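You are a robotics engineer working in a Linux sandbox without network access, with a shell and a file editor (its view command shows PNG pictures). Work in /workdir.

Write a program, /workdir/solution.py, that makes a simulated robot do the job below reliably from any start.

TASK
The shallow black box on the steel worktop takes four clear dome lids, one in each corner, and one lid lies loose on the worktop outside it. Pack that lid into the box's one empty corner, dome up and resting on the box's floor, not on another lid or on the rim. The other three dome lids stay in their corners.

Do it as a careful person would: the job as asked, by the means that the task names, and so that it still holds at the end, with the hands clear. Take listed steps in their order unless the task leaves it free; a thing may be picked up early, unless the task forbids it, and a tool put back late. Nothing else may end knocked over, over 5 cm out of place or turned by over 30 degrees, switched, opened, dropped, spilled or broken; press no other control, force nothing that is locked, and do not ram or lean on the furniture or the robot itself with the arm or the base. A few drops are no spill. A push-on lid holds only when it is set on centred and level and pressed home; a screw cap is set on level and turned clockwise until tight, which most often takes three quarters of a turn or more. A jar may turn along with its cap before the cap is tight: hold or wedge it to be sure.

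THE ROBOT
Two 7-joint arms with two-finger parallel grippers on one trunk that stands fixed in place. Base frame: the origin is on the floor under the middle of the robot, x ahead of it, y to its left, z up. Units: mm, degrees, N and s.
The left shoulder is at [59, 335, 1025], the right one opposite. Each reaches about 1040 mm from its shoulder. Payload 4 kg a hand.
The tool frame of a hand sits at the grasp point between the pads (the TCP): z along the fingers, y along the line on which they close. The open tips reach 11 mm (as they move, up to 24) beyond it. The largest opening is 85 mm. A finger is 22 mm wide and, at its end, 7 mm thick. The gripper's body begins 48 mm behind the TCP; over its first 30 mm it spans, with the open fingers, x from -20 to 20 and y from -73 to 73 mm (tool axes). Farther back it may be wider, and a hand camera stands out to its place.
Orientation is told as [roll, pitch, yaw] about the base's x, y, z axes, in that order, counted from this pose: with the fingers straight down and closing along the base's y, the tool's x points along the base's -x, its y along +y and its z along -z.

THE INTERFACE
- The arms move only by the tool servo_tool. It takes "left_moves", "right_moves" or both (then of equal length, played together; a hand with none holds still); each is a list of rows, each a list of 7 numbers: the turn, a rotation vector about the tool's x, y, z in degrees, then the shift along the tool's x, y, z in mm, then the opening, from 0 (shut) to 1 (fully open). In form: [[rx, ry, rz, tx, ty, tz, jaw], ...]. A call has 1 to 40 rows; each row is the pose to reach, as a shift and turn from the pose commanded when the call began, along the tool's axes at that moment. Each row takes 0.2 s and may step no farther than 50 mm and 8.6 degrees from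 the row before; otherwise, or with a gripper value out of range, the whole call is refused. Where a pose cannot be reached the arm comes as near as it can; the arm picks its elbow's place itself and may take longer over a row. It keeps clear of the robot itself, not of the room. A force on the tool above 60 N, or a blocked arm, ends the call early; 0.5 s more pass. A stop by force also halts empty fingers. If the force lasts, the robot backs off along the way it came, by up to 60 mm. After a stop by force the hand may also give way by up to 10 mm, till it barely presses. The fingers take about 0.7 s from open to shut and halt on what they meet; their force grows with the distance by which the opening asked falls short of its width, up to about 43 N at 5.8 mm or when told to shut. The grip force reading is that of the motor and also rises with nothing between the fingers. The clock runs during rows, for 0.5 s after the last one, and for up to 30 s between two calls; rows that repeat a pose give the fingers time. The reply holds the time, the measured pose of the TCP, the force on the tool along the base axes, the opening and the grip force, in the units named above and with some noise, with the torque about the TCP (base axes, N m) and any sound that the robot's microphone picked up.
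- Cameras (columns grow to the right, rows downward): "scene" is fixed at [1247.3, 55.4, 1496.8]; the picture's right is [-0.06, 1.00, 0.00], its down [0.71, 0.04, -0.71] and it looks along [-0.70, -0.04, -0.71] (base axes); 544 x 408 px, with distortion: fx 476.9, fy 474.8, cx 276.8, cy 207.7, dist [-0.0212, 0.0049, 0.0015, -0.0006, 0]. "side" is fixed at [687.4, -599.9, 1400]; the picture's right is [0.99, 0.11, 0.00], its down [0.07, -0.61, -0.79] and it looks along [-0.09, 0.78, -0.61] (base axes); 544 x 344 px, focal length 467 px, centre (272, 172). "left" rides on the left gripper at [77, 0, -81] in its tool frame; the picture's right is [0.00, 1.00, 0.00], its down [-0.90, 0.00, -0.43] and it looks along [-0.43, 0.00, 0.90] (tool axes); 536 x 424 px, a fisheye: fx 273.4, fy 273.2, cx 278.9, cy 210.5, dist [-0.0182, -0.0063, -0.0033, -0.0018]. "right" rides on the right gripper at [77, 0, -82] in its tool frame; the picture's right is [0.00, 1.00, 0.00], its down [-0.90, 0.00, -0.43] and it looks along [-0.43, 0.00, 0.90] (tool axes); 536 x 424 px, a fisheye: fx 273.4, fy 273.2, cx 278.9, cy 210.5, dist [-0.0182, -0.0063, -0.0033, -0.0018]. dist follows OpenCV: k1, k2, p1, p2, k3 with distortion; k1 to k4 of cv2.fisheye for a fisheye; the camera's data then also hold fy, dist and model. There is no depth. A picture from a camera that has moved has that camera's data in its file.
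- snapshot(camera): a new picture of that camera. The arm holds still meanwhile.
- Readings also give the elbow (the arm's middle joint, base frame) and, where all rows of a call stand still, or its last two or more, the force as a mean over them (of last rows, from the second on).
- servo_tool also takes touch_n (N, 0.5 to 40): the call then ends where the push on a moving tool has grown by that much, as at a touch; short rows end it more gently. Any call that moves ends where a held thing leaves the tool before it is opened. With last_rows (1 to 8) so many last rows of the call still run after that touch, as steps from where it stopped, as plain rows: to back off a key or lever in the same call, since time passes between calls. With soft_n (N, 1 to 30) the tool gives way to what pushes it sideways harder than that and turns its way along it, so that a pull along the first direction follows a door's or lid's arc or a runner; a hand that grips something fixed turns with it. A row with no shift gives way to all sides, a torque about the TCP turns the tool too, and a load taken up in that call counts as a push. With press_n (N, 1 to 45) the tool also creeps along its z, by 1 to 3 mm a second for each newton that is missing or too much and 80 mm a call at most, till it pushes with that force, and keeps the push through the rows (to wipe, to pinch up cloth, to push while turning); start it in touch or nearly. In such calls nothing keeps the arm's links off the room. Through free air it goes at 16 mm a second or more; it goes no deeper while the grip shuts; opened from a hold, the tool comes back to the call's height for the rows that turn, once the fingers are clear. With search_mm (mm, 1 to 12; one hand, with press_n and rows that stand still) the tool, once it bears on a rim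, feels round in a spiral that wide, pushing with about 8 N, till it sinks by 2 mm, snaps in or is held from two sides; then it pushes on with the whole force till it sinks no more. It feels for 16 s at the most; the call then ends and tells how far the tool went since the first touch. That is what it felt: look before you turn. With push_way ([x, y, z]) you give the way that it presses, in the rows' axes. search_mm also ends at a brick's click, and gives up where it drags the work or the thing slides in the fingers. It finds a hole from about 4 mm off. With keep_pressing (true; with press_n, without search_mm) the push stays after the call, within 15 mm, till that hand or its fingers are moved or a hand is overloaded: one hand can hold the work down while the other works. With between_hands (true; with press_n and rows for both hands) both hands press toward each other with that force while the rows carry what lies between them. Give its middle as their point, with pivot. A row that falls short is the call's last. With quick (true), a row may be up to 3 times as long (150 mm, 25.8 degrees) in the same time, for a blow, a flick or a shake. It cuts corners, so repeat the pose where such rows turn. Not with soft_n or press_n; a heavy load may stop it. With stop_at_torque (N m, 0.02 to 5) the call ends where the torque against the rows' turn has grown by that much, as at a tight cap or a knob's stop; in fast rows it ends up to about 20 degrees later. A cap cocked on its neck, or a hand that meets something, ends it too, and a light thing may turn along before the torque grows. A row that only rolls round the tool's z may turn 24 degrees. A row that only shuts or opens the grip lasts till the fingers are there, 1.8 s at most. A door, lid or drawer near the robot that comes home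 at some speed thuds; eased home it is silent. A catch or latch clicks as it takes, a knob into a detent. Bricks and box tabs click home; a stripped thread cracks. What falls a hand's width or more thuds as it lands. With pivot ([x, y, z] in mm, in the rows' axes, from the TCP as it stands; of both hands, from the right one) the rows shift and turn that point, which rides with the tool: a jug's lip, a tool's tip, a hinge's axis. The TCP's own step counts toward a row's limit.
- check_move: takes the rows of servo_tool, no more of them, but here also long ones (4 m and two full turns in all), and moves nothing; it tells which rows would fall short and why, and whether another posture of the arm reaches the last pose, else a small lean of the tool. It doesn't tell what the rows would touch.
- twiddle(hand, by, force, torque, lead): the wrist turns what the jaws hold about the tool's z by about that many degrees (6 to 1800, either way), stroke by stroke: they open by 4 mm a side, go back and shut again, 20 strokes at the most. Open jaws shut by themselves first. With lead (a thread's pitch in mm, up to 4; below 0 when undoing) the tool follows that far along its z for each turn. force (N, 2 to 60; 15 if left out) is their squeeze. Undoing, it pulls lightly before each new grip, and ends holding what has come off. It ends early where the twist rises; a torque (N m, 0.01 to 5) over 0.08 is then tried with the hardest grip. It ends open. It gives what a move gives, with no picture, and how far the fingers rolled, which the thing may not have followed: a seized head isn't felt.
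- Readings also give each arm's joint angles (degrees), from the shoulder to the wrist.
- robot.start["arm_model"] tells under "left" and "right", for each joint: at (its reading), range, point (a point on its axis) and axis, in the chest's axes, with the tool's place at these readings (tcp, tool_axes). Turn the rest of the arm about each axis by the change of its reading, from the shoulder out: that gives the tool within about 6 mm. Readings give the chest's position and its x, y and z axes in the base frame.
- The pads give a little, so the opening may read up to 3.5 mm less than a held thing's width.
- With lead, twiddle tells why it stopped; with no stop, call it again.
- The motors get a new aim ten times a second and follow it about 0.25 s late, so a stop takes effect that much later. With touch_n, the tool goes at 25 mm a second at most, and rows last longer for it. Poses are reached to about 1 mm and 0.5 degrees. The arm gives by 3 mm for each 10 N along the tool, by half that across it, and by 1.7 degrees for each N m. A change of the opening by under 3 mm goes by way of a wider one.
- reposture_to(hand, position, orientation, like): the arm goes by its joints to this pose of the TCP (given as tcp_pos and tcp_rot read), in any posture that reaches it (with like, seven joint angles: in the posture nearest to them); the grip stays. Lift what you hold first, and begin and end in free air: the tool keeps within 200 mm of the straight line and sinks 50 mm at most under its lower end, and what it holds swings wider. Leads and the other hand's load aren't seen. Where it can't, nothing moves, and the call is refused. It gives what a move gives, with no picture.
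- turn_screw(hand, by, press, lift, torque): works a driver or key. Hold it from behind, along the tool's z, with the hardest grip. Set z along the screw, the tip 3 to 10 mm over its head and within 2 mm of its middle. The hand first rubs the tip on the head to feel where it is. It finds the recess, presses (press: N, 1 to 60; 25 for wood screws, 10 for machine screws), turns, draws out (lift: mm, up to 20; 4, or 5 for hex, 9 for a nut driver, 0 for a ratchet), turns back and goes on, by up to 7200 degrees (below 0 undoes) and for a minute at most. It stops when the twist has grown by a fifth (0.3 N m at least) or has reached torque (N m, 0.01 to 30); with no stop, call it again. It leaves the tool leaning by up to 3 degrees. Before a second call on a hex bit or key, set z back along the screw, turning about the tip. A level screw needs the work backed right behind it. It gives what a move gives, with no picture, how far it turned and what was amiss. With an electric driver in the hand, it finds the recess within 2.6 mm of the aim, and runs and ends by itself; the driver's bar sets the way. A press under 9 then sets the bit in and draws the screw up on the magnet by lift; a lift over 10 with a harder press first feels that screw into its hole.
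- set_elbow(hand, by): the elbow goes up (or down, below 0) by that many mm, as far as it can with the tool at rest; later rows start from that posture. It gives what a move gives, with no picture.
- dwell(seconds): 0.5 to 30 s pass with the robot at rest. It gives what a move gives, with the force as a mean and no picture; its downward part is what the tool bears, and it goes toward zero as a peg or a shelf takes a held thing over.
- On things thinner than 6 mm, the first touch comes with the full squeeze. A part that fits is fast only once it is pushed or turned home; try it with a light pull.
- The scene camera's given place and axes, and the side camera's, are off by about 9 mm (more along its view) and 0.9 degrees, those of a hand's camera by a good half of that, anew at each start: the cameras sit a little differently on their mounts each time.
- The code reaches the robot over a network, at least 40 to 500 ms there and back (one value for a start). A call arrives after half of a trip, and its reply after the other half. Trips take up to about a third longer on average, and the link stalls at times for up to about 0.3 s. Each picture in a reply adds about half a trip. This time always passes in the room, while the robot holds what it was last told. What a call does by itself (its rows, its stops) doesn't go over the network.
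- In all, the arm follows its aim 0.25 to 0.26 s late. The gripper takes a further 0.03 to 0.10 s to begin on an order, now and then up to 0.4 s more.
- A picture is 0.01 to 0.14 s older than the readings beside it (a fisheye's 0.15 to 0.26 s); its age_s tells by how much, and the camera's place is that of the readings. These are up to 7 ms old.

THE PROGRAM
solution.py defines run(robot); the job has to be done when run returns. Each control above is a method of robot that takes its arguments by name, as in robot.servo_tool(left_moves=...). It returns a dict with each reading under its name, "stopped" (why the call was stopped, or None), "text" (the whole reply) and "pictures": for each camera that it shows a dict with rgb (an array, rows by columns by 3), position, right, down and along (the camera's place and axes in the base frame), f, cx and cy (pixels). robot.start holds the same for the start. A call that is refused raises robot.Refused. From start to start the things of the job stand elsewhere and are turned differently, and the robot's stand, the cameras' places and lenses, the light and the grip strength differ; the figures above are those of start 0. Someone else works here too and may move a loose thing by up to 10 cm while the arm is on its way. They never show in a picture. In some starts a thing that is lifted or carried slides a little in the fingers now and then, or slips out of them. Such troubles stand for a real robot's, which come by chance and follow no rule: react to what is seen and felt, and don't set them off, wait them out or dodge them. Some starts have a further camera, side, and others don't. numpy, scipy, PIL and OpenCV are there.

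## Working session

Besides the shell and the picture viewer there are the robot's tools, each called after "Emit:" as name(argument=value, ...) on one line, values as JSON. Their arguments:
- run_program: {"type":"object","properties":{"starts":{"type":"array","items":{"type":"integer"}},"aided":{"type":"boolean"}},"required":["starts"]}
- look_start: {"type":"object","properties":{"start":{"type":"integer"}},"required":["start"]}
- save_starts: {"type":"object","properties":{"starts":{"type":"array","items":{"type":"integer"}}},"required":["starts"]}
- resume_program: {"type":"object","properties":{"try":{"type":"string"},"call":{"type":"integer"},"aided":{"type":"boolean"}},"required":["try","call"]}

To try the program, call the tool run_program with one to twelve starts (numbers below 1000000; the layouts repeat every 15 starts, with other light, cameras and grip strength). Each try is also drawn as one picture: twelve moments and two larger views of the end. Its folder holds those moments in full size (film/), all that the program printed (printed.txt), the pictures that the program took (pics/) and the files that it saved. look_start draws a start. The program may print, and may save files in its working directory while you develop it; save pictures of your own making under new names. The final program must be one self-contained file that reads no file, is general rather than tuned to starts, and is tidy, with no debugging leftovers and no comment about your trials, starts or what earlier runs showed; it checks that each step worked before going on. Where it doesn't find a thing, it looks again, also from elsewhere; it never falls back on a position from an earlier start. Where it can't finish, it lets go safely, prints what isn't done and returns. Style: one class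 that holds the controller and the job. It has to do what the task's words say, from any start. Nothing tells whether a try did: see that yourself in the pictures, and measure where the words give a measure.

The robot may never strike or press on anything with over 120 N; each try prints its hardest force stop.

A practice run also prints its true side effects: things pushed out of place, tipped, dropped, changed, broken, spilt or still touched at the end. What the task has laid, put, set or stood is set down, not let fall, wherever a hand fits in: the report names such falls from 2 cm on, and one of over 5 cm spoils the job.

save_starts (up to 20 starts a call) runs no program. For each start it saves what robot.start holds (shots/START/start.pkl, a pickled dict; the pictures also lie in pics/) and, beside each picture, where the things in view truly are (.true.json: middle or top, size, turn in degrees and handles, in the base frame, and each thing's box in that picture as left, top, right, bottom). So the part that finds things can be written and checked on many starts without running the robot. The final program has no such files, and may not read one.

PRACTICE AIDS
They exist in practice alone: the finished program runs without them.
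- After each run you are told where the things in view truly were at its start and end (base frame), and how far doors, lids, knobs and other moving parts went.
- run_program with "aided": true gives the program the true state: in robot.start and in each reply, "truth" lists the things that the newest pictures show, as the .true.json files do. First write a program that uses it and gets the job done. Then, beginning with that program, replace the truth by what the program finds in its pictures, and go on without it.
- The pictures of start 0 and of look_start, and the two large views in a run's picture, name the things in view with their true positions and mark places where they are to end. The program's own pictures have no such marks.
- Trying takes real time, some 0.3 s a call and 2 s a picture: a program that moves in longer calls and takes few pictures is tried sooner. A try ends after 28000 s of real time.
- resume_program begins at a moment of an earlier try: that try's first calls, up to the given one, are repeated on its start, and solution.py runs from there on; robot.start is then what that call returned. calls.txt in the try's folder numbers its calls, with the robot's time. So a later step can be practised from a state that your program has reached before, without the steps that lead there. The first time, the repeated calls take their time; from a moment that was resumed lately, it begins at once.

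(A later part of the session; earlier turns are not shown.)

```bash
cd /workdir && wc -l dev/*.py && cat dev/core.py
```

```text
    22 dev/cal1.py
    23 dev/cal2.py
    45 dev/cal3.py
  1184 dev/core.py
   788 dev/core_v1.py
   830 dev/core_v2.py
   986 dev/core_v3.py
  1040 dev/core_v4.py
  1057 dev/core_v5.py
  1091 dev/core_v6.py
  1077 dev/core_v7.py
  1094 dev/core_v8.py
    25 dev/data.py
    26 dev/e1.py
    29 dev/e2.py
    40 dev/e3.py
    50 dev/harness.py
    45 dev/lib.py
    23 dev/mkset.py
    12 dev/offline.py
    22 dev/prof.py
     8 dev/q1.py
    17 dev/q10.py
     6 dev/q11.py
    20 dev/q12.py
    16 dev/q13.py
    16 dev/q14.py
    16 dev/q15.py
    13 dev/q16.py
    19 dev/q17.py
    21 dev/q18.py
    35 dev/q19.py
    16 dev/q2.py
    17 dev/q20.py
    12 dev/q21.py
    31 dev/q22.py
    36 dev/q23.py
    32 dev/q24.py
    44 dev/q3.py
    44 dev/q4.py
    33 dev/q5.py
    22 dev/q6.py
     8 dev/q7.py
    25 dev/q8.py
    11 dev/q9.py
    10 dev/s1.py
    20 dev/s2.py
     8 dev/s3.py
    14 dev/s4.py
    31 dev/t1.py
    13 dev/t2.py
    14 dev/t3.py
    21 dev/t4.py
    12 dev/t5.py
    10 dev/t6.py
    82 dev/vis.py
    10 dev/vs.py
     5 dev/x_1.py
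    20 dev/x_2.py
     9 dev/x_base.py
    36 dev/x_cross.py
    30 dev/x_drop.py
     7 dev/x_fall.py
    15 dev/x_flip.py
    23 dev/x_grip.py
    14 dev/x_peek.py
    30 dev/x_rate.py
    13 dev/x_rep.py
    17 dev/x_stage.py
    19 dev/x_why.py
 10510 total
"""Pack the loose dome lid into the empty corner of the black box.

The lid's skirt is wider than the open gripper, so the fingers hold the dome a little above it.
The worktop lies beyond the reach of an upright hand, so the hand leans, with its camera on top.
Units are mm and degrees; places are in the base frame unless said otherwise.
"""
from itertools import pairwise, product
from types import SimpleNamespace

import cv2
import numpy as np
from scipy.ndimage import gaussian_filter, map_coordinates
from scipy.optimize import least_squares
from scipy.signal import fftconvolve
from scipy.spatial.transform import Rotation

HANDS = ("left", "right")
SIDE = {"left": 1.0, "right": -1.0}
UP = np.array([0.0, 0.0, 1.0])
FINGERS_DOWN = np.diag([-1.0, 1.0, -1.0])    # the tool's axes at roll, pitch and yaw 0

WORKTOP_Z = 800.0
WORK_AREA = ((620.0, 1050.0), (-700.0, 700.0))
BOX_HALF = np.array([115.0, 105.0])
BOX_HEIGHT = 36.0
BOX_SHEET = 3.0                              # thickness of the walls and the floor
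CORNERS = np.array([[55.0, 50.0], [-55.0, 50.0], [-55.0, -50.0], [55.0, -50.0]])
LID_RADIUS = 44.5
LID_HEIGHT = 44.0
HOLE_RADIUS = 12.0
DOME_RADIUS = 41.3                           # the dome is part of a sphere ...
DOME_CENTRE = 3.5                            # ... with its centre this far above the lid's foot

FULL_OPENING = 85.0
PAD_CORNER = np.array([-11.0, 0.0, 11.0])    # lowest point of the leaning fingers, tool frame
# One half of the hand as blocks in the tool frame: x span, y span (from the pad's face), z span.
HAND_BLOCKS = (((-11, 11), (0, 8), (-27, 11)),
               ((-7, 7), (8, 14), (-30, 3)),
               ((-20, 20), (0, 14), (-48, -29)),
               ((-14, 14), (14, 31), (-48, -33)),
               ((-20, 20), (-42, 31), (-78, -48)),
               ((-38, 38), (-42, -4), (-150, -78)))
ARM_SLACK = 17.0                             # how far short of stretched out the arm stays
REST_POSTURE = [65, 20, 100, 105, -40, 55, 50]   # joint angles with room to turn either way
LEANS = range(30, 61, 3)
GRIP_HEIGHTS = (11, 14, 17, 20)              # fingertips above the lid's foot
GRIP_OPENING = 57.0                          # narrow enough to catch a dome that slides
HOVER = 75.0                                 # fingertips above the lid's foot before they go down
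TRAVEL = 110.0                               # fingertips above the worktop on the way somewhere
CARRY_LOW = 18.0                             # the carried lid above the bare worktop
OVER_RIM = 43.0                              # ... and where it crosses a wall
OVER_LIDS = 53.0                             # ... or the packed lids
NEAR_LID = 73.0                              # closer to a packed lid, it has to pass over it
GATE = 60.0                                  # how far from the box the lid rises to cross its wall
STRIDE = 28.0                                # over the packed lids, the hold is checked this often
BRUSH = 1.5                                  # a push that is still too weak to shift the box, in N
ASTRAY = 10.0                                # a lid this far off its corner is set right
PINCH_OPENING = 26.0                         # a lid that lies upside down is held by its wall ...
PINCH_DEPTH = 16.0                           # ... this far below its edge
SHUT_REACH = np.array([0.0, 0.0, 13.0])      # how much farther nearly shut fingers reach
MAX_ROUNDS = 25
MAX_SETBACKS = 7


class Setback(Exception):
    """A step did not work; the job goes on from a fresh look."""


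class Slip(Setback):
    """The lid slid in the fingers or out of them."""


class LidPacker:
    """Controller and job: find the box and the lid, carry the lid over, check the result."""

    def __init__(self, robot):
        self.robot = robot
        self.state = robot.start
        self.jaw = dict.fromkeys(HANDS, 1.0)
        self.arms = {hand: self.measure_arm(hand) for hand in HANDS}
        self.cameras = {hand: self.nominal_camera(hand) for hand in HANDS}
        self.views = []                      # recent pictures of the worktop
        self.box = None                      # x, y, yaw
        self.packed = {}                     # corner number: foot of the lid that stands there
        self.lid = None                      # foot of the loose lid, where it was last known
        self.lid_axis = UP
        self.first_place = None              # where the loose lid was first found
        self.corner = None                   # number of the empty corner
        self.grip = None                     # how the lid is held, while it is
        self.failed_grips = []
        self.setbacks = 0

    # ------------------------------------------------------------------ geometry

    @staticmethod
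    def spin(angle):
        """Rotation about the vertical."""
        return Rotation.from_euler("z", angle, degrees=True).as_matrix()

    @staticmethod
    def leaning(heading, lean):
        """Tool axes with level fingers that point along the heading, lean degrees off straight down."""
        ahead = np.array([np.cos(np.radians(heading)), np.sin(np.radians(heading)), 0.0])
        sin, cos = np.sin(np.radians(lean)), np.cos(np.radians(lean))
        x, z = ahead * cos + UP * sin, ahead * sin - UP * cos
        return np.column_stack([x, np.cross(z, x), z])

    @staticmethod
    def level_grid(spans, height, cell):
        xs, ys = (np.arange(low, high + 0.1, cell) for low, high in spans)
        return np.stack(np.meshgrid(xs, ys, [height], indexing="ij"), -1)[:, :, 0]

    @staticmethod
    def hand_points(opening, blocks=HAND_BLOCKS):
        """Points all over the hand's blocks, in the tool frame."""
        points = []
        for spans in blocks:
            ticks = [np.linspace(low, high, 2 + (high - low) // 12) for low, high in spans]
            points += product(*ticks)
        half = np.array(points) + [0, opening / 2, 0]
        return np.vstack([half, half * [1, -1, 1]])

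    def from_box(self, local, box=None):
        x, y, yaw = self.box if box is None else box
        return np.asarray(local) @ self.spin(yaw).T + [x, y, WORKTOP_Z]

    def to_box(self, points):
        x, y, yaw = self.box
        return (np.asarray(points) - [x, y, WORKTOP_Z]) @ self.spin(yaw)

    def beyond_box(self, points):
        """Level distance from the box's outline; negative inside it."""
        over = np.abs(self.to_box(points)[..., :2]) - BOX_HALF
        return np.linalg.norm(np.maximum(over, 0), axis=-1) + np.minimum(over.max(-1), 0)

    def corner_place(self, corner):
        return self.from_box([*CORNERS[corner], BOX_SHEET])

    def nearest_wall(self, point):
        """The outward normal of the box's wall that is nearest to a point, and the way out to it."""
        local = self.to_box(point)
        axis = np.argmax(np.abs(local[:2]) - BOX_HALF)
        return np.sign(local[axis]) * self.spin(self.box[2])[:, axis], BOX_HALF[axis] - abs(local[axis])

    def beside_box(self, point):
        """The place on the worktop, well clear of the box, straight out from a point."""
        outward, way = self.nearest_wall(point)
        return np.append((point + (way + GATE + 15) * outward)[:2], WORKTOP_Z)

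    def from_lids(self, points):
        """Level distance from the middle of the nearest packed lid."""
        apart = [np.linalg.norm((points - foot)[..., :2], axis=-1) for foot in self.packed.values()]
        return np.min(apart, axis=0)

    def ground(self, points):
        """Height of what lies under the points: worktop, box or packed lids."""
        beyond = self.beyond_box(points)
        box = np.select([beyond > 0.7, beyond > -BOX_SHEET - 0.7], [0.0, BOX_HEIGHT], BOX_SHEET)
        apart = self.from_lids(points).clip(HOLE_RADIUS, DOME_RADIUS)
        domes = BOX_SHEET + DOME_CENTRE + np.sqrt(DOME_RADIUS ** 2 - apart ** 2)
        return WORKTOP_Z + np.where(apart < DOME_RADIUS, np.maximum(box, domes), box)

    def clearance(self, points):
        """Least distance of the points from the box's walls and the packed lids."""
        sideways = np.abs(self.beyond_box(points) + BOX_SHEET / 2) - BOX_SHEET / 2
        room = np.maximum(sideways, points[..., 2] - WORKTOP_Z - BOX_HEIGHT)
        for foot in self.packed.values():
            dome = np.linalg.norm(points - foot - DOME_CENTRE * UP, axis=-1) - DOME_RADIUS - 1
            room = np.minimum(room, dome)
        return room.min(-1)

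    # ------------------------------------------------------------------ arms

    def measure_arm(self, hand):
        model = self.state["arm_model"][hand]
        shoulder, elbow, wrist = (np.array(model["point"][joint]) for joint in (1, 3, 5))
        return SimpleNamespace(
            shoulder=self.state["chest position"] + shoulder @ np.array(self.state["chest axes"]),
            reach=np.linalg.norm(elbow - shoulder) + np.linalg.norm(wrist - elbow) - ARM_SLACK,
            hand_length=np.linalg.norm(model["tcp"] - wrist),
            roll_sense=np.sign(np.dot(model["axis"][6], model["tool_axes"][2])))

    def pose(self, hand):
        turn = Rotation.from_euler("xyz", self.state[hand + "_tcp_rot"], degrees=True).as_matrix()
        return np.array(self.state[hand + "_tcp_pos"], float), turn @ FINGERS_DOWN

    def opening(self, hand):
        return self.state[hand + "_opening"]

    def bearing(self, hand, point):
        """Heading from the shoulder to a point."""
        dx, dy = (np.asarray(point) - self.arms[hand].shoulder)[:2]
        return np.degrees(np.arctan2(dy, dx))

    def spare_reach(self, hand, tcp, axes):
        arm = self.arms[hand]
        return arm.reach - np.linalg.norm(tcp - axes[:, 2] * arm.hand_length - arm.shoulder)

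    def servo(self, rows, **options):
        """Play rows of turn and shift, for one hand or both, at the present jaw setting."""
        moves = {hand + "_moves": [[*map(float, row), float(self.jaw[hand])] for row in rows[hand]]
                 for hand in rows}
        self.state = self.robot.servo_tool(**moves, **options)
        return self.state["stopped"]

    def row_to(self, hand, position, axes):
        """The turn and shift, in the tool's present axes, that lead to a pose."""
        here, now = self.pose(hand)
        turn = Rotation.from_matrix(now.T @ axes).as_rotvec(degrees=True)
        return np.r_[turn, now.T @ (position - here)]

    def glide(self, goals, step=35.0, **options):
        """Move hands straight to their (position, axes), easing in and out; tells why it stopped."""
        ends = {hand: self.row_to(hand, *goal) for hand, goal in goals.items()}
        turn, shift = np.linalg.norm(np.reshape(list(ends.values()), (-1, 2, 3)), axis=2).max(0)
        count = int(np.clip(1.3 * max(turn / 6.0, shift / step) + 1, 2, 39))
        time = np.minimum(np.arange(1, count + 2) / count, 1.0)
        share = time - 0.3 * np.sin(2 * np.pi * time) / (2 * np.pi)
        return self.servo({hand: np.outer(share, row) for hand, row in ends.items()}, **options)

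    def go(self, goals, within=4.0, step=35.0):
        """Move through free air and make sure that the hands got there."""
        for _ in range(3):
            stopped = self.glide(goals, step)
            self.check_hold()
            if stopped:
                raise Setback("a move was stopped: " + stopped)
            miss = max(np.linalg.norm(self.pose(hand)[0] - goal[0]) for hand, goal in goals.items())
            if miss < within:
                return
        if miss > 2 * within:
            raise Setback(f"a hand fell {miss:.0f} mm short")

    def feel_down(self, hand, position, axes, force=3.0, step=5.0):
        """Move slowly to a pose; True if the hand met something on the way."""
        return self.glide({hand: (position, axes)}, step, touch_n=force) is not None

    def set_opening(self, hand, opening):
        self.jaw[hand] = float(np.clip(opening / FULL_OPENING, 0.0, 1.0))
        self.servo({hand: np.zeros((2, 6))})

    def rise(self, hand, height):
        """Go straight up till the fingertips are at least this far above the worktop."""
        for _ in range(3):
            position, axes = self.pose(hand)
            missing = WORKTOP_Z + height - (position + axes @ PAD_CORNER)[2]
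            if missing < 5 or not self.glide({hand: (position + missing * UP, axes)}, step=15.0):
                return

    def turn_cameras_up(self):
        """Roll both hands half a turn, the way that their last joints have room for."""
        rows = {}
        for hand in HANDS:
            sense = -np.sign(self.state[hand + "_joint angles"][6]) * self.arms[hand].roll_sense
            rows[hand] = np.outer(np.arange(1, 10) / 9, [0, 0, 180 * sense, 0, 0, 0])
        self.servo(rows)

    def rest_pose(self, hand):
        return np.array([520.0, 400.0 * SIDE[hand], WORKTOP_Z + 280]), self.leaning(0, 30)

    def ease_arm(self, hand):
        """Take an arm that is bent backward, or near the end of a joint, to an easier posture."""
        angles = np.array(self.state[hand + "_joint angles"])
        if angles[1::2].min() > -2 and np.abs(angles).max() < 150:
            return
        position, axes = self.rest_pose(hand)
        self.rise(hand, 150)
        self.glide({hand: (position, axes)})
        turn = Rotation.from_matrix(axes @ FINGERS_DOWN).as_euler("xyz", degrees=True)
        self.state = self.robot.reposture_to(hand=hand, position=position.tolist(),
                                             orientation=turn.tolist(), like=REST_POSTURE)

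    def make_ready(self, hand):
        """Let the other hand make way, and see that this one can move freely."""
        other = HANDS[1 - HANDS.index(hand)]
< truncated lines 348-939 >
...ding]
        return self.leaning(min(headings, key=lambda each: abs(each - grip.heading)), grip.lean)

    def holding_pose(self, place, height, axes):
        """Tool pose that holds the lid over a place, with its foot at a height above the worktop."""
        return np.array([place[0], place[1], WORKTOP_Z + height]) - axes @ self.grip.offset, axes

    def carry_to(self, place, height, axes, step=25.0, within=4.0):
        goal = self.holding_pose(place, height, axes)
        row = self.row_to(self.grip.hand, *goal)
        if np.linalg.norm(row[:3]) > 2 or np.linalg.norm(row[3:]) > within:
            self.go({self.grip.hand: goal}, within, step)

    def lift_to(self, height):
        if self.held_foot()[2] < WORKTOP_Z + height - 3:
            self.carry_to(self.held_foot(), height, self.held_axes(), step=10.0, within=2.9)

    def hover_over_lid(self, grip):
        """Bring the open hand over the lid, and follow the lid till it is seen to stay put."""
        hand, steady = grip.hand, 0
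        self.make_ready(hand)
        for _ in range(8):
            grip.heading, room = self.best_heading(grip, self.lid, 15, self.lid_axis)
            if room < 0:
                raise Setback("the lid has been moved out of this hand's reach")
            tcp, axes = self.grip_pose(self.lid, grip.heading, grip)
            self.go({hand: (tcp + (HOVER - grip.height) * UP, axes)}, step=25.0)
            span = 110 if self.lid[2] < WORKTOP_Z + 1 else 12
            seen = self.dome_near(self.look(hand), self.lid, span, 0.35, self.lid_axis)
            if seen is None:
                raise Setback("the lid is no longer under the hand")
            moved, self.lid = np.linalg.norm(seen - self.lid), seen
            steady = steady + 1 if moved < 6 else 0
            if steady > 1 or steady and moved < 1.5:
                return
        raise Setback("the lid does not lie still")

    def pick_up(self, grip):
        hand = grip.hand
        self.hover_over_lid(grip)
        tcp, axes = self.grip_pose(self.lid, grip.heading, grip)
        self.go({hand: (tcp + (LID_HEIGHT + 6 - grip.height) * UP, axes)}, step=10.0)
        seen = self.dome_near(self.look(hand), self.lid, 12, 0.35, self.lid_axis)
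        if seen is None or np.linalg.norm(seen - self.lid) > 6:
            raise Setback("the lid is not between the fingers")
        self.lid = seen
        self.failed_grips.append(grip)       # till the lid is felt to be held
        tcp, axes = self.grip_pose(self.lid, grip.heading, grip)
        for _ in range(2):
            if self.feel_down(hand, tcp, axes) or np.linalg.norm(tcp - self.pose(hand)[0]) < 1.5:
                break
        if np.linalg.norm(tcp - self.pose(hand)[0]) > 6:
            raise Setback("the fingers met something on their way down")
        self.set_opening(hand, GRIP_OPENING)
        tcp, axes = self.pose(hand)
        grip.offset = (self.lid - tcp) @ axes * [1, 0, 1]
        grip.width = self.opening(hand)
        grip.droop = LID_RADIUS * np.linalg.norm(self.lid_axis[:2])
        self.grip = grip
        self.check_hold()
        self.failed_grips.pop()

    def carry_low(self, place):
        """Carry the lid just above the worktop toward a place, as far as the box leaves room."""
        self.lift_to(CARRY_LOW)
        first, first_axes = self.held_foot(), self.held_axes()
        last = np.array([place[0], place[1], WORKTOP_Z + CARRY_LOW])
        turn = Rotation.from_matrix(self.axes_over(place) @ first_axes.T).as_rotvec()
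        points, goal = self.hand_points(FULL_OPENING) - self.grip.offset, None
        for share in np.linspace(0.02, 1.0, 50):
            foot = first + share * (last - first)
            axes = Rotation.from_rotvec(share * turn).as_matrix() @ first_axes
            if self.beyond_box(foot) < LID_RADIUS + 10 or self.clearance(foot + points @ axes.T) < 7:
                break
            goal = foot, CARRY_LOW, axes
        if goal is not None:
            self.carry_to(*goal)

    def feel_over(self, place, least_height, axes):
        """Carry the lid gently to over a place, and a little higher whenever it brushes the box."""
        hand = self.grip.hand
        for height in least_height + np.arange(0, 25, 4):
            self.lift_to(height)
            if self.state.get(hand + "_mean force", self.state[hand + "_ft_force"])[2] > BRUSH:
                continue
            brushed = self.glide({hand: self.holding_pose(place, height, axes)}, touch_n=BRUSH)
            self.check_hold()
            if not brushed:
                return
        raise Setback("the lid does not pass over the box")

    def carry_over(self, place):
        """Carry the lid straight to a place, just above the walls and the lids on its way.

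        The packed lids are too light to be felt, so it passes them in short strides.
        """
        foot = self.held_foot()
        if self.nearest_pass([foot, place]) > NEAR_LID:
            self.feel_over(place, OVER_RIM, self.axes_over(place))
            return
        strides = int(np.linalg.norm((place - foot)[:2]) / STRIDE) + 1
        for stop in np.linspace(foot, place, strides + 1)[1:]:
            self.feel_over(stop, OVER_LIDS + self.grip.droop, self.axes_over(stop))

    def look_into_corner(self):
        """From over the corner, note where the box and the lids are, the held one included."""
        view = self.look(self.grip.hand)
        self.follow_box(view)
        for corner, foot in self.packed.items():
            seen = self.dome_near(view, foot, 20, least=0.7)
            if seen is not None and np.linalg.norm(seen - foot) > 6:
                self.packed[corner] = seen
        seen = self.dome_near(view, self.held_foot(), 20, least=0.4)
        if seen is not None and np.linalg.norm(seen - self.held_foot()) > 4:
            self.grip.offset += (seen - self.held_foot()) @ self.held_axes() * [1, 0, 1]

    def lower_onto(self, floor):
        """Lower the lid till it touches, and level one that droops; True if it got to this height."""
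        grip, foot, axes = self.grip, self.held_foot(), self.held_axes()
        for height, step in ((floor + 8, 5.0), (floor - 8, 2.0)):
            if WORKTOP_Z + height < self.held_foot()[2]:
                goal = self.holding_pose(foot, height, axes)
                touched = self.feel_down(grip.hand, *goal, 6.0 if grip.droop else 2.5, step)
                self.has_slid()
                if touched:
                    break
        return self.held_foot()[2] < WORKTOP_Z + floor + 9 + grip.droop

    def let_go(self):
        hand = self.grip.hand
        self.lid, self.grip = self.held_foot(), None
        loose = self.opening(hand) + 5.5
        self.set_opening(hand, loose if loose < FULL_OPENING - 4 else FULL_OPENING)
        self.rise(hand, HOVER)

    def set_down(self):
        """Lower a held lid onto whatever lies under it, and let go."""
        if self.grip is not None:
            self.lower_onto(0.0)
            self.let_go()

    def put_on_worktop(self):
        """Set the lid down at its relay spot, or as soon as can be if it needs a fresh grip."""
        grip, foot = self.grip, self.held_foot()
        if self.beyond_box(foot) < 0:
            self.carry_over(grip.spot)
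        elif self.beyond_box(foot) < LID_RADIUS + 8:
            self.feel_over(self.beside_box(foot), foot[2] - WORKTOP_Z + 8, self.held_axes())
        elif not grip.droop:
            self.aim_at(grip.spot)
            self.carry_low(grip.spot)
        self.set_down()

    def bring_over_corner(self):
        """Carry the lid low up to the box, then over its wall and on to the empty corner."""
        grip, place = self.grip, self.free_place()
        gate, *way = self.plan_way(place)
        if self.beyond_box(self.held_foot()) > LID_RADIUS - 2:
            heading, _ = self.crossing_heading(gate)
            if heading is not None:
                grip.heading = heading
            self.carry_low(gate)
            self.follow_box(self.look(grip.hand))
            if np.linalg.norm(self.free_place() - place) > 12:
                raise Setback("the box has moved")
            if np.linalg.norm((gate - self.held_foot())[:2]) > 20:
                way.insert(0, gate)
        for stop in way:
            self.carry_over(stop)

    def put_into_corner(self):
        self.bring_over_corner()
        for _ in range(3):
            self.aim_at(self.free_place())
            self.carry_over(self.free_place())
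            self.look_into_corner()
            place = self.free_place()
            if np.linalg.norm((place - self.held_foot())[:2]) < 12:
                self.carry_to(place, OVER_RIM, self.held_axes(), step=8.0, within=2.0)
                if self.lower_onto(BOX_SHEET):
                    self.let_go()
                    return
        raise Setback("the lid does not go down into the corner")

    def deliver(self):
        """Take the held lid to its place. After a slide outside the box, it is gripped anew first."""
        while self.grip is not None:
            slid_outside = self.grip.droop > 0 and self.beyond_box(self.held_foot()) > 0
            try:
                if self.grip.spot is not None or slid_outside:
                    self.put_on_worktop()
                else:
                    self.put_into_corner()
            except Slip as slip:
                print("Slip:", slip)

    # ------------------------------------------------------------------ turning the lid back over

    def tipping_pose(self, hand, side):
        """A pose clear of the box in which a lid that is pinched on this side hangs dome upward."""
        centre = self.from_box([0, 0, 0])
        way = (self.first_place - centre) * [1, 1, 0]
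        for distance in range(200, 400, 10):
            tcp = centre + distance * way / np.linalg.norm(way) + TRAVEL * UP
            axes = self.leaning(self.bearing(hand, tcp), 88) @ self.spin(-125 * side)
            if self.beyond_box(tcp + self.hand_points(FULL_OPENING) @ axes.T).min() > 70:
                break
        return tcp, axes

    def reaches(self, hand, poses):
        rows = [[*map(float, self.row_to(hand, *pose)), 1.0] for pose in poses]
        return "fall short" not in self.robot.check_move(**{hand + "_moves": rows})["text"]

    def plan_pinch(self):
        """The hand, its pose for pinching the wall of the upside-down lid, and its tipping pose."""
        points, options = self.hand_points(PINCH_OPENING) + SHUT_REACH, []
        for hand, side, swing in product(HANDS, (1, -1), range(-50, 51, 10)):
            axes = self.leaning(self.bearing(hand, self.lid) + swing, 52)
            tip = self.lid - PINCH_DEPTH * UP + side * DOME_RADIUS * axes[:, 1]
            tcp = tip - axes @ (PAD_CORNER + SHUT_REACH)
            room = self.clearance(tcp + points @ axes.T)
            if room > 0 and self.spare_reach(hand, tcp, axes) > 0:
                worth = min(room, 6) - 0.03 * abs(swing) - 0.003 * abs(tcp[1] - 300 * SIDE[hand])
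                options.append((worth, hand, side, tcp, axes))
        for _, hand, side, tcp, axes in sorted(options, key=lambda option: -option[0]):
            tipping = self.tipping_pose(hand, side)
            if self.reaches(hand, [(tcp + HOVER * UP, axes), tipping]):
                return hand, (tcp, axes), tipping
        raise Setback("no hand can pinch the lid that lies upside down")

    def turn_lid_over(self):
        """Pinch the lid's wall, stand the lid on its edge beside the box and let it tip dome up."""
        hand, (tcp, axes), (spot, tipped) = self.plan_pinch()
        self.make_ready(hand)
        self.go({hand: (tcp + HOVER * UP, axes)}, step=25.0)
        seen, score = self.upturned_near([self.look(hand)], self.lid, 12)
        print('hover', seen, score)
        self.set_opening(hand, PINCH_OPENING)
        if self.feel_down(hand, tcp, axes):
            raise Setback("the fingers met something on their way down")
        self.set_opening(hand, 0)
        self.go({hand: (tcp + HOVER * UP, axes)}, step=10.0)
        self.go({hand: (spot, axes)}, within=15, step=25.0)
        self.go({hand: (spot, tipped)}, within=15)
        lowest = (self.hand_points(PINCH_OPENING) @ tipped.T)[:, 2].min()
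        self.feel_down(hand, spot - (TRAVEL + lowest - 10) * UP, tipped, 2.0)
        self.set_opening(hand, PINCH_OPENING)
        self.lid, self.lid_axis = np.append(spot[:2], WORKTOP_Z), UP
        back = self.pose(hand)[0] - 100 * tipped[:, 2]
        self.go({hand: (back, tipped)}, within=15, step=6.0)
        self.go({hand: (back + 120 * UP, tipped)}, within=15)
        self.go({hand: (back + 150 * UP, self.leaning(self.bearing(hand, back), 50))}, within=15)

    # ------------------------------------------------------------------ the job

    def free_hands(self):
        for hand in HANDS:
            if self.jaw[hand] < 1.0:
                self.set_opening(hand, FULL_OPENING)
            self.rise(hand, TRAVEL)
            self.ease_arm(hand)

    def corner_fault(self, corner):
        """How far the lid of a corner stands off it; no lid counts for less than one in the way."""
        if corner not in self.packed:
            return ASTRAY + 7
        inward = (CORNERS[corner] - self.to_box(self.packed[corner])[:2]) * np.sign(CORNERS[corner])
        return inward.max()

    def work_round(self):
        """Take one lid a step nearer to its corner; True once the box is seen to be packed."""
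        self.set_down()
        self.free_hands()
        self.inspect_box()
        self.corner = max(range(4), key=self.corner_fault)
        if self.corner_fault(self.corner) < ASTRAY:
            return True
        if self.corner in self.packed:
            self.lid, self.lid_axis = self.packed.pop(self.corner), UP
        else:
            self.find_loose_lid()
        if self.lid_axis[2] < 0:
            self.turn_lid_over()
        else:
            self.pick_up(self.plan_grip())
            self.deliver()
        return False

    def withdraw(self):
        """Take the hands well clear of the worktop."""
        self.free_hands()
        for hand in HANDS:
            self.rise(hand, 150)
        self.go({hand: self.rest_pose(hand) for hand in HANDS}, within=30)

    def attempt(self, step):
        """What a step returns, or None after a setback."""
        try:
            return step()
        except (Setback, self.robot.Refused) as setback:
            print("Setback:", setback)
            self.setbacks += 1
            return None

    def run(self):
        self.turn_cameras_up()
        for _ in range(MAX_ROUNDS):
            done = self.attempt(self.work_round)
            if done or self.setbacks >= MAX_SETBACKS:
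                break
        self.attempt(self.set_down)
        self.attempt(self.withdraw)
        print("Done: a lid stands in each corner of the box." if done
              else "Not done: the box does not hold a lid in each corner.")


def run(robot):
    LidPacker(robot).run()
```

```bash
cd /workdir && sed -n 275,600p dev/core.py
```

```text
        other = HANDS[1 - HANDS.index(hand)]
        if np.linalg.norm(self.pose(other)[0] - self.rest_pose(other)[0]) > 20:
            self.rise(other, 150)
            self.go({other: self.rest_pose(other)}, within=15)
        self.ease_arm(hand)

    # ------------------------------------------------------------------ cameras

    @staticmethod
    def make_view(picture):
        grey = cv2.GaussianBlur(picture["rgb"].mean(2).astype(np.float32), (0, 0), 0.7)
        return SimpleNamespace(
            grey=grey, position=np.array(picture["position"]),
            axes=np.array([picture["right"], picture["down"], picture["along"]]),
            focal=np.array([picture["f"], picture["fy"]]),
            centre=np.array([picture["cx"], picture["cy"]]), dist=picture["dist"])

    @staticmethod
    def remounted(view, mount):
        """The view with its camera shifted (mount[:3]) and turned (mount[3:]) in its own axes."""
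        turn = Rotation.from_rotvec(mount[3:], degrees=True).as_matrix()
        return SimpleNamespace(**{**vars(view), "position": view.position + mount[:3] @ view.axes,
                                  "axes": turn @ view.axes})

    @staticmethod
    def project(view, points):
        """Pixels of points in a fisheye view."""
        local = (points - view.position) @ view.axes.T
        off_axis = np.hypot(local[..., 0], local[..., 1]) + 1e-9
        angle = np.arctan2(off_axis, local[..., 2])
        bent = angle * np.polyval([*view.dist[3::-1], 1.0], np.minimum(angle, 1.4) ** 2)
        return local[..., :2] * (bent / off_axis)[..., None] * view.focal + view.centre

    @staticmethod
    def sample(image, pixels):
        return map_coordinates(image, [pixels[..., 1], pixels[..., 0]], order=1, cval=np.nan)

    def shade(self, view, points):
        """Log brightness at points; NaN where the picture does not show them."""
        return self.sample(view.shade, self.project(view, points))

    def image_normals(self, view, points, outward, along):
        """Pixels of points on edges, and the unit normals of these edges in the picture."""
        pixels = self.project(view, points)
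        normal = self.project(view, points + 0.5 * outward) - pixels
        tangent = self.project(view, points + 0.5 * along) - pixels
        tangent /= np.linalg.norm(tangent, axis=1, keepdims=True)
        normal -= tangent * np.sum(normal * tangent, 1, keepdims=True)
        return pixels, normal / np.linalg.norm(normal, axis=1, keepdims=True)

    def across(self, view, points, pixels, normals):
        """How far the points lie from these pixels of a view, along the normals."""
        return np.sum((self.project(view, points) - pixels) * normals, 1)

    def find_edges(self, image, pixels, normals, reach):
        """Steepest dark-to-bright step within reach along each normal: its pixel and its size."""
        steps = np.arange(-reach - 3, reach + 3.01, 0.25)
        profile = self.sample(image, pixels[:, None] + steps[:, None] * normals[:, None])
        rise = np.nan_to_num(profile[:, 16:-8] - profile[:, 8:-16], nan=-1.0)
        best, rows = rise.argmax(1), np.arange(len(pixels))
        light = profile[rows[:, None], best[:, None] + np.arange(2, 23)] ** 1.5
        weight = np.nan_to_num(np.diff(light)).clip(0) + 1e-9
        offset = steps[12:-12][best] + weight @ np.linspace(-2.375, 2.375, 20) / weight.sum(1)
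        size = np.where(np.isnan(light).any(1), 0.0, rise[rows, best])
        return pixels + offset[:, None] * normals, size

    def nominal_camera(self, hand):
        """The hand's camera as told, in the tool frame, with no mount correction yet."""
        tcp, axes = self.pose(hand)
        view = self.make_view(self.state["pictures"][hand])
        view.position, view.axes = (view.position - tcp) @ axes, view.axes @ axes
        view.mount = np.zeros(6)
        return view

    def calibrate(self, hand, grey):
        """Fit the camera's mount to the outline of the open pads.

        The brightest value of each pixel so far shows the dark pads against the lightest ground.
        """
        camera = self.cameras[hand]
        camera.grey = np.maximum(camera.grey, grey)
        edges = (((6.7, 42.4, 9.6), (-4.0, 42.4, 9.6), (0, -1, 0), 7),
                 ((-9.75, 42.4, 4.5), (-9.75, 42.4, -22), (0, -1, 0), 8),
                 ((9.75, 44.0, 9.6), (9.75, 48.0, 9.6), (0, 0, 1), 4))
        points, outward, along = [], [], []
        for (first, last, normal, count), side in product(edges, (1, -1)):
            line = np.linspace(first, last, count) * [1, side, 1]
            points += list(line)
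            outward += [np.multiply(normal, [1, side, 1])] * count
            along += [line[1] - line[0]] * count
        points, outward, along = np.array(points), np.array(outward), np.array(along)
        pixels, normals = self.image_normals(camera, points, outward, along)

        shifts = np.array(list(product(np.arange(-15, 15.1, 1.25), np.arange(-15, 15.1, 1.25),
                                       np.arange(-22, 22.1, 2.0))))
        pixels = self.project(camera, points - (shifts @ camera.axes)[:, None])
        shade = np.log(camera.grey + 8)
        contrast = self.sample(shade, pixels + 2.5 * normals) - self.sample(shade, pixels - 2.5 * normals)
        mount = np.r_[shifts[np.nan_to_num(contrast).clip(-0.5, 1.0).mean(1).argmax()], 0, 0, 0]
        for reach in (4, 2, 1.5):
            pixels = self.project(self.remounted(camera, mount), points)
            found, size = self.find_edges(camera.grey, pixels, normals, reach)

            def misfit(trial):
                error = self.across(self.remounted(camera, trial), points, found, normals)
                return np.r_[error[size > 8] / 0.3, trial[:3] / 5.0, trial[3:] / 0.15]
            mount = least_squares(misfit, mount, loss="soft_l1").x
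        camera.mount = mount

    def hidden_pixels(self, camera, opening):
        """Mask of the hand itself and of the dark border of the fisheye."""
        mask = np.ones(camera.grey.shape, np.uint8)
        cv2.circle(mask, np.round(camera.centre).astype(int).tolist(), int(camera.focal[0]), 0, -1)
        for spans, side in product(HAND_BLOCKS[:5], (1, -1)):
            block = np.array(list(product(*(np.linspace(*span, 4) for span in spans))))
            pixels = self.project(camera, (block + [0, opening / 2, 0]) * [1, side, 1])
            cv2.fillConvexPoly(mask, cv2.convexHull(np.round(pixels).astype(np.int32)), 1)
        return cv2.dilate(mask, np.ones((5, 5), np.uint8)) > 0

    def look(self, hand):
        """Take a picture with a hand's camera, placed by the tool's pose and the fitted mount."""
        view = self.make_view(self.robot.snapshot(camera=hand)["pictures"][hand])
        if self.jaw[hand] == 1.0 and abs(self.opening(hand) - FULL_OPENING - 0.2) < 0.5:
            self.calibrate(hand, view.grey)
        camera = self.remounted(self.cameras[hand], self.cameras[hand].mount)
        tcp, axes = self.pose(hand)
        view.position, view.axes = tcp + axes @ camera.position, camera.axes @ axes.T
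        view.grey = np.where(self.hidden_pixels(camera, self.opening(hand)), np.nan, view.grey)
        return self.developed(view)

    @staticmethod
    def developed(view):
        """Add the log brightness, the level of black, and the edges' doubled angles."""
        view.shade = np.log(view.grey + 8)
        view.black = np.nanpercentile(view.shade, 75) - 0.9
        down, right = np.nan_to_num(np.gradient(view.shade))
        slope = right + 1j * down
        view.grain = gaussian_filter((slope / (np.abs(slope) + 0.012)) ** 2, 1.2)
        return view

    def look_at(self, spot, height, aside=0.0):
        """Hover over a spot on the worktop, leaning as little as the reach allows, and look."""
        hand = "left" if spot[1] > 0 else "right"
        heading = self.bearing(hand, spot)
        for back, lean in product((0.35, 0.7, 1.2), range(32, 58, 3)):
            axes = self.leaning(heading, lean)
            position = self.spin(heading) @ [-back * height, aside, height] + [*spot[:2], WORKTOP_Z]
            if self.spare_reach(hand, position, axes) > 5:
                break
        self.make_ready(hand)
        self.rise(hand, TRAVEL)
        self.go({hand: (position, axes)}, within=15)
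        return self.look(hand)

    # ------------------------------------------------------------------ seeing the box

    def box_outline(self, view, box):
        """Points of the box's outline in a view (box frame), their outward and edge directions."""
        eye = (view.position - [box[0], box[1], WORKTOP_Z]) @ self.spin(box[2])
        points, outward, along = [], [], []
        for axis, side in product((0, 1), (1, -1)):
            normal, tangent = np.eye(3)[axis] * side, np.eye(3)[1 - axis]
            height = 0.0 if side * eye[axis] > BOX_HALF[axis] else BOX_HEIGHT
            for share in np.linspace(-0.92, 0.92, 24):
                points.append((normal + share * tangent) * [*BOX_HALF, 0] + height * UP)
                outward.append(normal)
                along.append(tangent)
        return np.array(points), np.array(outward), np.array(along)

    def fit_box(self, view, box, reaches=(14, 8, 4, 3)):
        """Fit the box to its outline; gives the pose and the share of the outline that agrees."""
        start = fit = np.r_[box, 0.0]        # the fourth value takes up the error in range
        for reach in reaches:
            points, outward, along = self.box_outline(view, fit[:3])
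            turn = self.spin(fit[2]).T

            def placed(trial):
                return self.from_box(points + trial[3] * UP, trial[:3])
            pixels, normals = self.image_normals(view, placed(fit), outward @ turn, along @ turn)
            found, size = self.find_edges(view.grey, pixels, normals, reach)
            strong = size > 0.25 * self.sample(view.grey, found) + 3

            def error(trial):
                return self.across(view, placed(trial), found, normals)
            fit = least_squares(lambda trial: np.r_[error(trial)[strong] / 0.5, (trial - start) / [20, 20, 20, 1]],
                                fit, loss="cauchy" if reach < 5 else "soft_l1",
                                bounds=([-np.inf] * 3 + [-6], [np.inf] * 3 + [6])).x
        shown = np.isfinite(self.sample(view.grey, pixels))
        agree = strong & (np.abs(error(fit)) < 1.5)
        if min(agree[:48].sum(), agree[48:].sum()) < 7:
            return fit[:3], 0.0
        return fit[:3], agree.sum() / shown.sum()

    def search_box(self, view, yaws):
        """The place and yaw where a dark rectangle on a lighter ground suits the view best."""
        cell = 5.0
        spans = np.add(WORK_AREA, [-170, 170])
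        grid = self.level_grid(spans, WORKTOP_Z + 0.7 * BOX_HEIGHT, cell)
        shade = self.shade(view, grid)
        light = np.nan_to_num((shade - np.nanpercentile(shade, 70) + 0.9).clip(-0.35, 0.35))
        patch, guesses = self.level_grid([(-180, 180)] * 2, 0.0, cell), []
        for yaw in yaws:
            outside = (np.abs(patch @ self.spin(yaw))[..., :2] - BOX_HALF).max(-1)
            inner, outer = (outside > -25) & (outside < -3), (outside > 3) & (outside < 25)
            score = cv2.filter2D(light, -1, outer / outer.sum() - inner / inner.sum())
            guesses.append((score.max(), *grid.reshape(-1, 3)[score.argmax(), :2], yaw))
        return max(guesses)[1:]

    def spot_box(self, view):
        """The box anywhere in a view: its pose, and the share of its outline that agrees."""
        x, y, yaw = self.search_box(view, range(0, 180, 6))
        fits = [self.fit_box(view, (x, y, yaw + turn)) for turn in (0, 90)]
        return max(fits, key=lambda fit: fit[1])

    def follow_box(self, view):
        """Bring the box, with the lids in it, up to date from a view that shows two of its walls."""
        guesses = self.box, self.search_box(view, self.box[2] + np.arange(-30, 31, 5))
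        fits = [self.fit_box(view, guess) for guess in guesses]
        box, agreement = max(fits, key=lambda fit: fit[1])
        if agreement > 0.6:
            for corner, foot in self.packed.items():
                self.packed[corner] = self.from_box(self.to_box(foot), box)
            self.box = box

    # ------------------------------------------------------------------ seeing lids

    @staticmethod
    def dome_outline(view, centres, axes, count):
        """Unit vectors from the domes' centres to their outlines in a view."""
        to_eye = view.position - centres
        distance = np.linalg.norm(to_eye, axis=-1, keepdims=True)
        to_eye = to_eye / distance
        first = np.cross(to_eye, [1.0, 0.0, 0.0])
        first /= np.linalg.norm(first, axis=-1, keepdims=True)
        second = np.cross(to_eye, first)
        angle = np.arange(count)[:, None] * 2 * np.pi / count
        near = (DOME_RADIUS / distance)[..., None]
        spokes = first[..., None, :] * np.cos(angle) + second[..., None, :] * np.sin(angle)
        spokes = spokes * np.sqrt(1 - near ** 2) + to_eye[..., None, :] * near
        spokes -= np.minimum(spokes @ axes[..., None], 0) * axes[..., None, :]
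        return spokes / np.linalg.norm(spokes, axis=-1, keepdims=True)

    def dome_score(self, view, feet, axes=UP, count=32):
        """How well a clear dome on each foot explains the view, up to about 1.

        Edges run along its outline, which is darker than the steel or lighter than the black box.
        """
        if len(feet) > 4000:
            halves = (np.array_split(part, 2) for part in np.broadcast_arrays(feet, axes))
            return np.concatenate([self.dome_score(view, *half) for half in zip(*halves)])
        centres = feet + DOME_CENTRE * axes
        spokes = self.dome_outline(view, centres, axes, count)
        inside, band, outside = (self.shade(view, centres[:, None] + radius * spokes)
                                 for radius in (30.0, 39.0, 47.5))
        dark_band = np.minimum(outside - band, 2 * (inside - band)) / 0.08
        dark_band[np.abs(outside - inside) > 0.45] = 0.0
        light_band = np.minimum((band - outside) / 0.4, (band - inside) / 0.08)
        banded = np.where(outside < view.black, light_band, dark_band).clip(-1, 1)
        pixels = self.project(view, centres[:, None] + (DOME_RADIUS - 0.5) * spokes)
        tangent = np.angle((np.roll(pixels, 1, 1) - np.roll(pixels, -1, 1)) @ [1, 1j])
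        aligned = -np.real(self.sample(view.grain, pixels) * np.exp(-2j * tangent))
        fit = (banded + 3 * aligned) / 2.8
        return np.nansum(fit, 1) / np.maximum(np.isfinite(fit).sum(1), 0.7 * count)

    def dome_edges(self, view, foot, axis, reach):
        """The misfit between a dome and the edges near its outline, as a function of its foot."""
        centre = foot + DOME_CENTRE * axis
        spokes = self.dome_outline(view, centre, axis, 90)
        rim = centre + DOME_RADIUS * spokes
        along = np.roll(spokes, 1, 0) - np.roll(spokes, -1, 0)
        pixels, normals = self.image_normals(view, rim, spokes, along)
        normals[self.shade(view, centre + 47.5 * spokes) < view.black] *= -1
        scale = view.focal[0] / np.linalg.norm(view.position - centre)
        found, size = self.find_edges(view.grey, pixels, normals, max(1.0, np.round(reach * scale)))
        weight = np.where(spokes @ axis > 0.05, 2.0, 0.6) * (size > 2.0)
        return lambda trial: weight * self.across(view, rim + trial - foot, found, normals)

    def fit_dome(self, views, start, axis=UP, height_slack=0.01):
        """Refine a lid's foot on the sharp outer edge of its dome."""
        foot = start
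        for reach in (3.0, 2.0, 1.2):
            misfits = [self.dome_edges(view, foot, axis, reach) for view in views]
            misfits.append(lambda trial: (trial - start) / [10, 10, height_slack])
            foot = least_squares(lambda trial: np.concatenate([each(trial) for each in misfits]),
                                 foot, loss="soft_l1").x
        return foot

    def best_dome(self, view, feet, axis=UP):
        """The likeliest lid on or near any of these feet, and its score."""
        if abs(feet[0, 2] - WORKTOP_Z) < 1:
            feet = feet[self.beyond_box(feet) > LID_RADIUS - 12]
        if not len(feet):
            return None, -np.inf
        best = self.fit_dome([view], feet[self.dome_score(view, feet, axis).argmax()], axis)
        return best, self.dome_score(view, best[None], axis)[0]

    def dome_near(self, view, foot, span, least, axis=UP):
        """The lid within span of a foot, at that height; None if none scores at least so much."""
        spans = np.add.outer(foot[:2], [-span, span])
        feet = self.level_grid(spans, foot[2], 2.0 if span < 30 else 3.0).reshape(-1, 3)
        best, score = self.best_dome(view, feet, axis)
        return best if score > least else None

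    def upturned_near(self, views, place, span):
        """The likeliest foot of an upside-down lid near a place, and its score, up to about 1.

        Little shows of such a lid but its skirt, as a thin light ring.
        """
        spans = np.add.outer(place[:2], [-span - 48, span + 48])
        grid = self.level_grid(spans, WORKTOP_Z + LID_HEIGHT - 2, 1.0)
        spokes = self.level_grid([(-48, 48)] * 2, 0.0, 1.0) @ [1, 1j, 0]
        off = (np.abs(spokes) - DOME_RADIUS + 0.3) / 1.6
        ring = (off ** 2 - 1) * np.exp(-off ** 2 / 2 - 2j * np.angle(spokes))
        scores = 0.0
        for shade in (self.shade(view, grid) for view in views):
            xx, xy, yy = (gaussian_filter(shade, 1.0, order) for order in ((2, 0), (1, 1), (0, 2)))
            bend = np.nan_to_num(xx - yy + 2j * xy)
            scores += fftconvolve(bend / (np.abs(bend) + 3e-4), ring, "valid").real.ravel()
        foot = grid[48:-48, 48:-48].reshape(-1, 3)[scores.argmax()]
        foot[2] = WORKTOP_Z + LID_HEIGHT + BOX_SHEET * (self.beyond_box(foot) < 0)
        return foot, 1.7 * scores.max() / len(views) / np.abs(ring).sum()

    def resting_poses(self, place, span, cell=3.0):
        """Feet and axes of a lid at rest all round a place: flat, or leaning on the box or a lid."""
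        margin = int(LID_RADIUS / cell) + 1
        spans = np.add.outer(place[:2], np.multiply([-1, 1], span + margin * cell))
```

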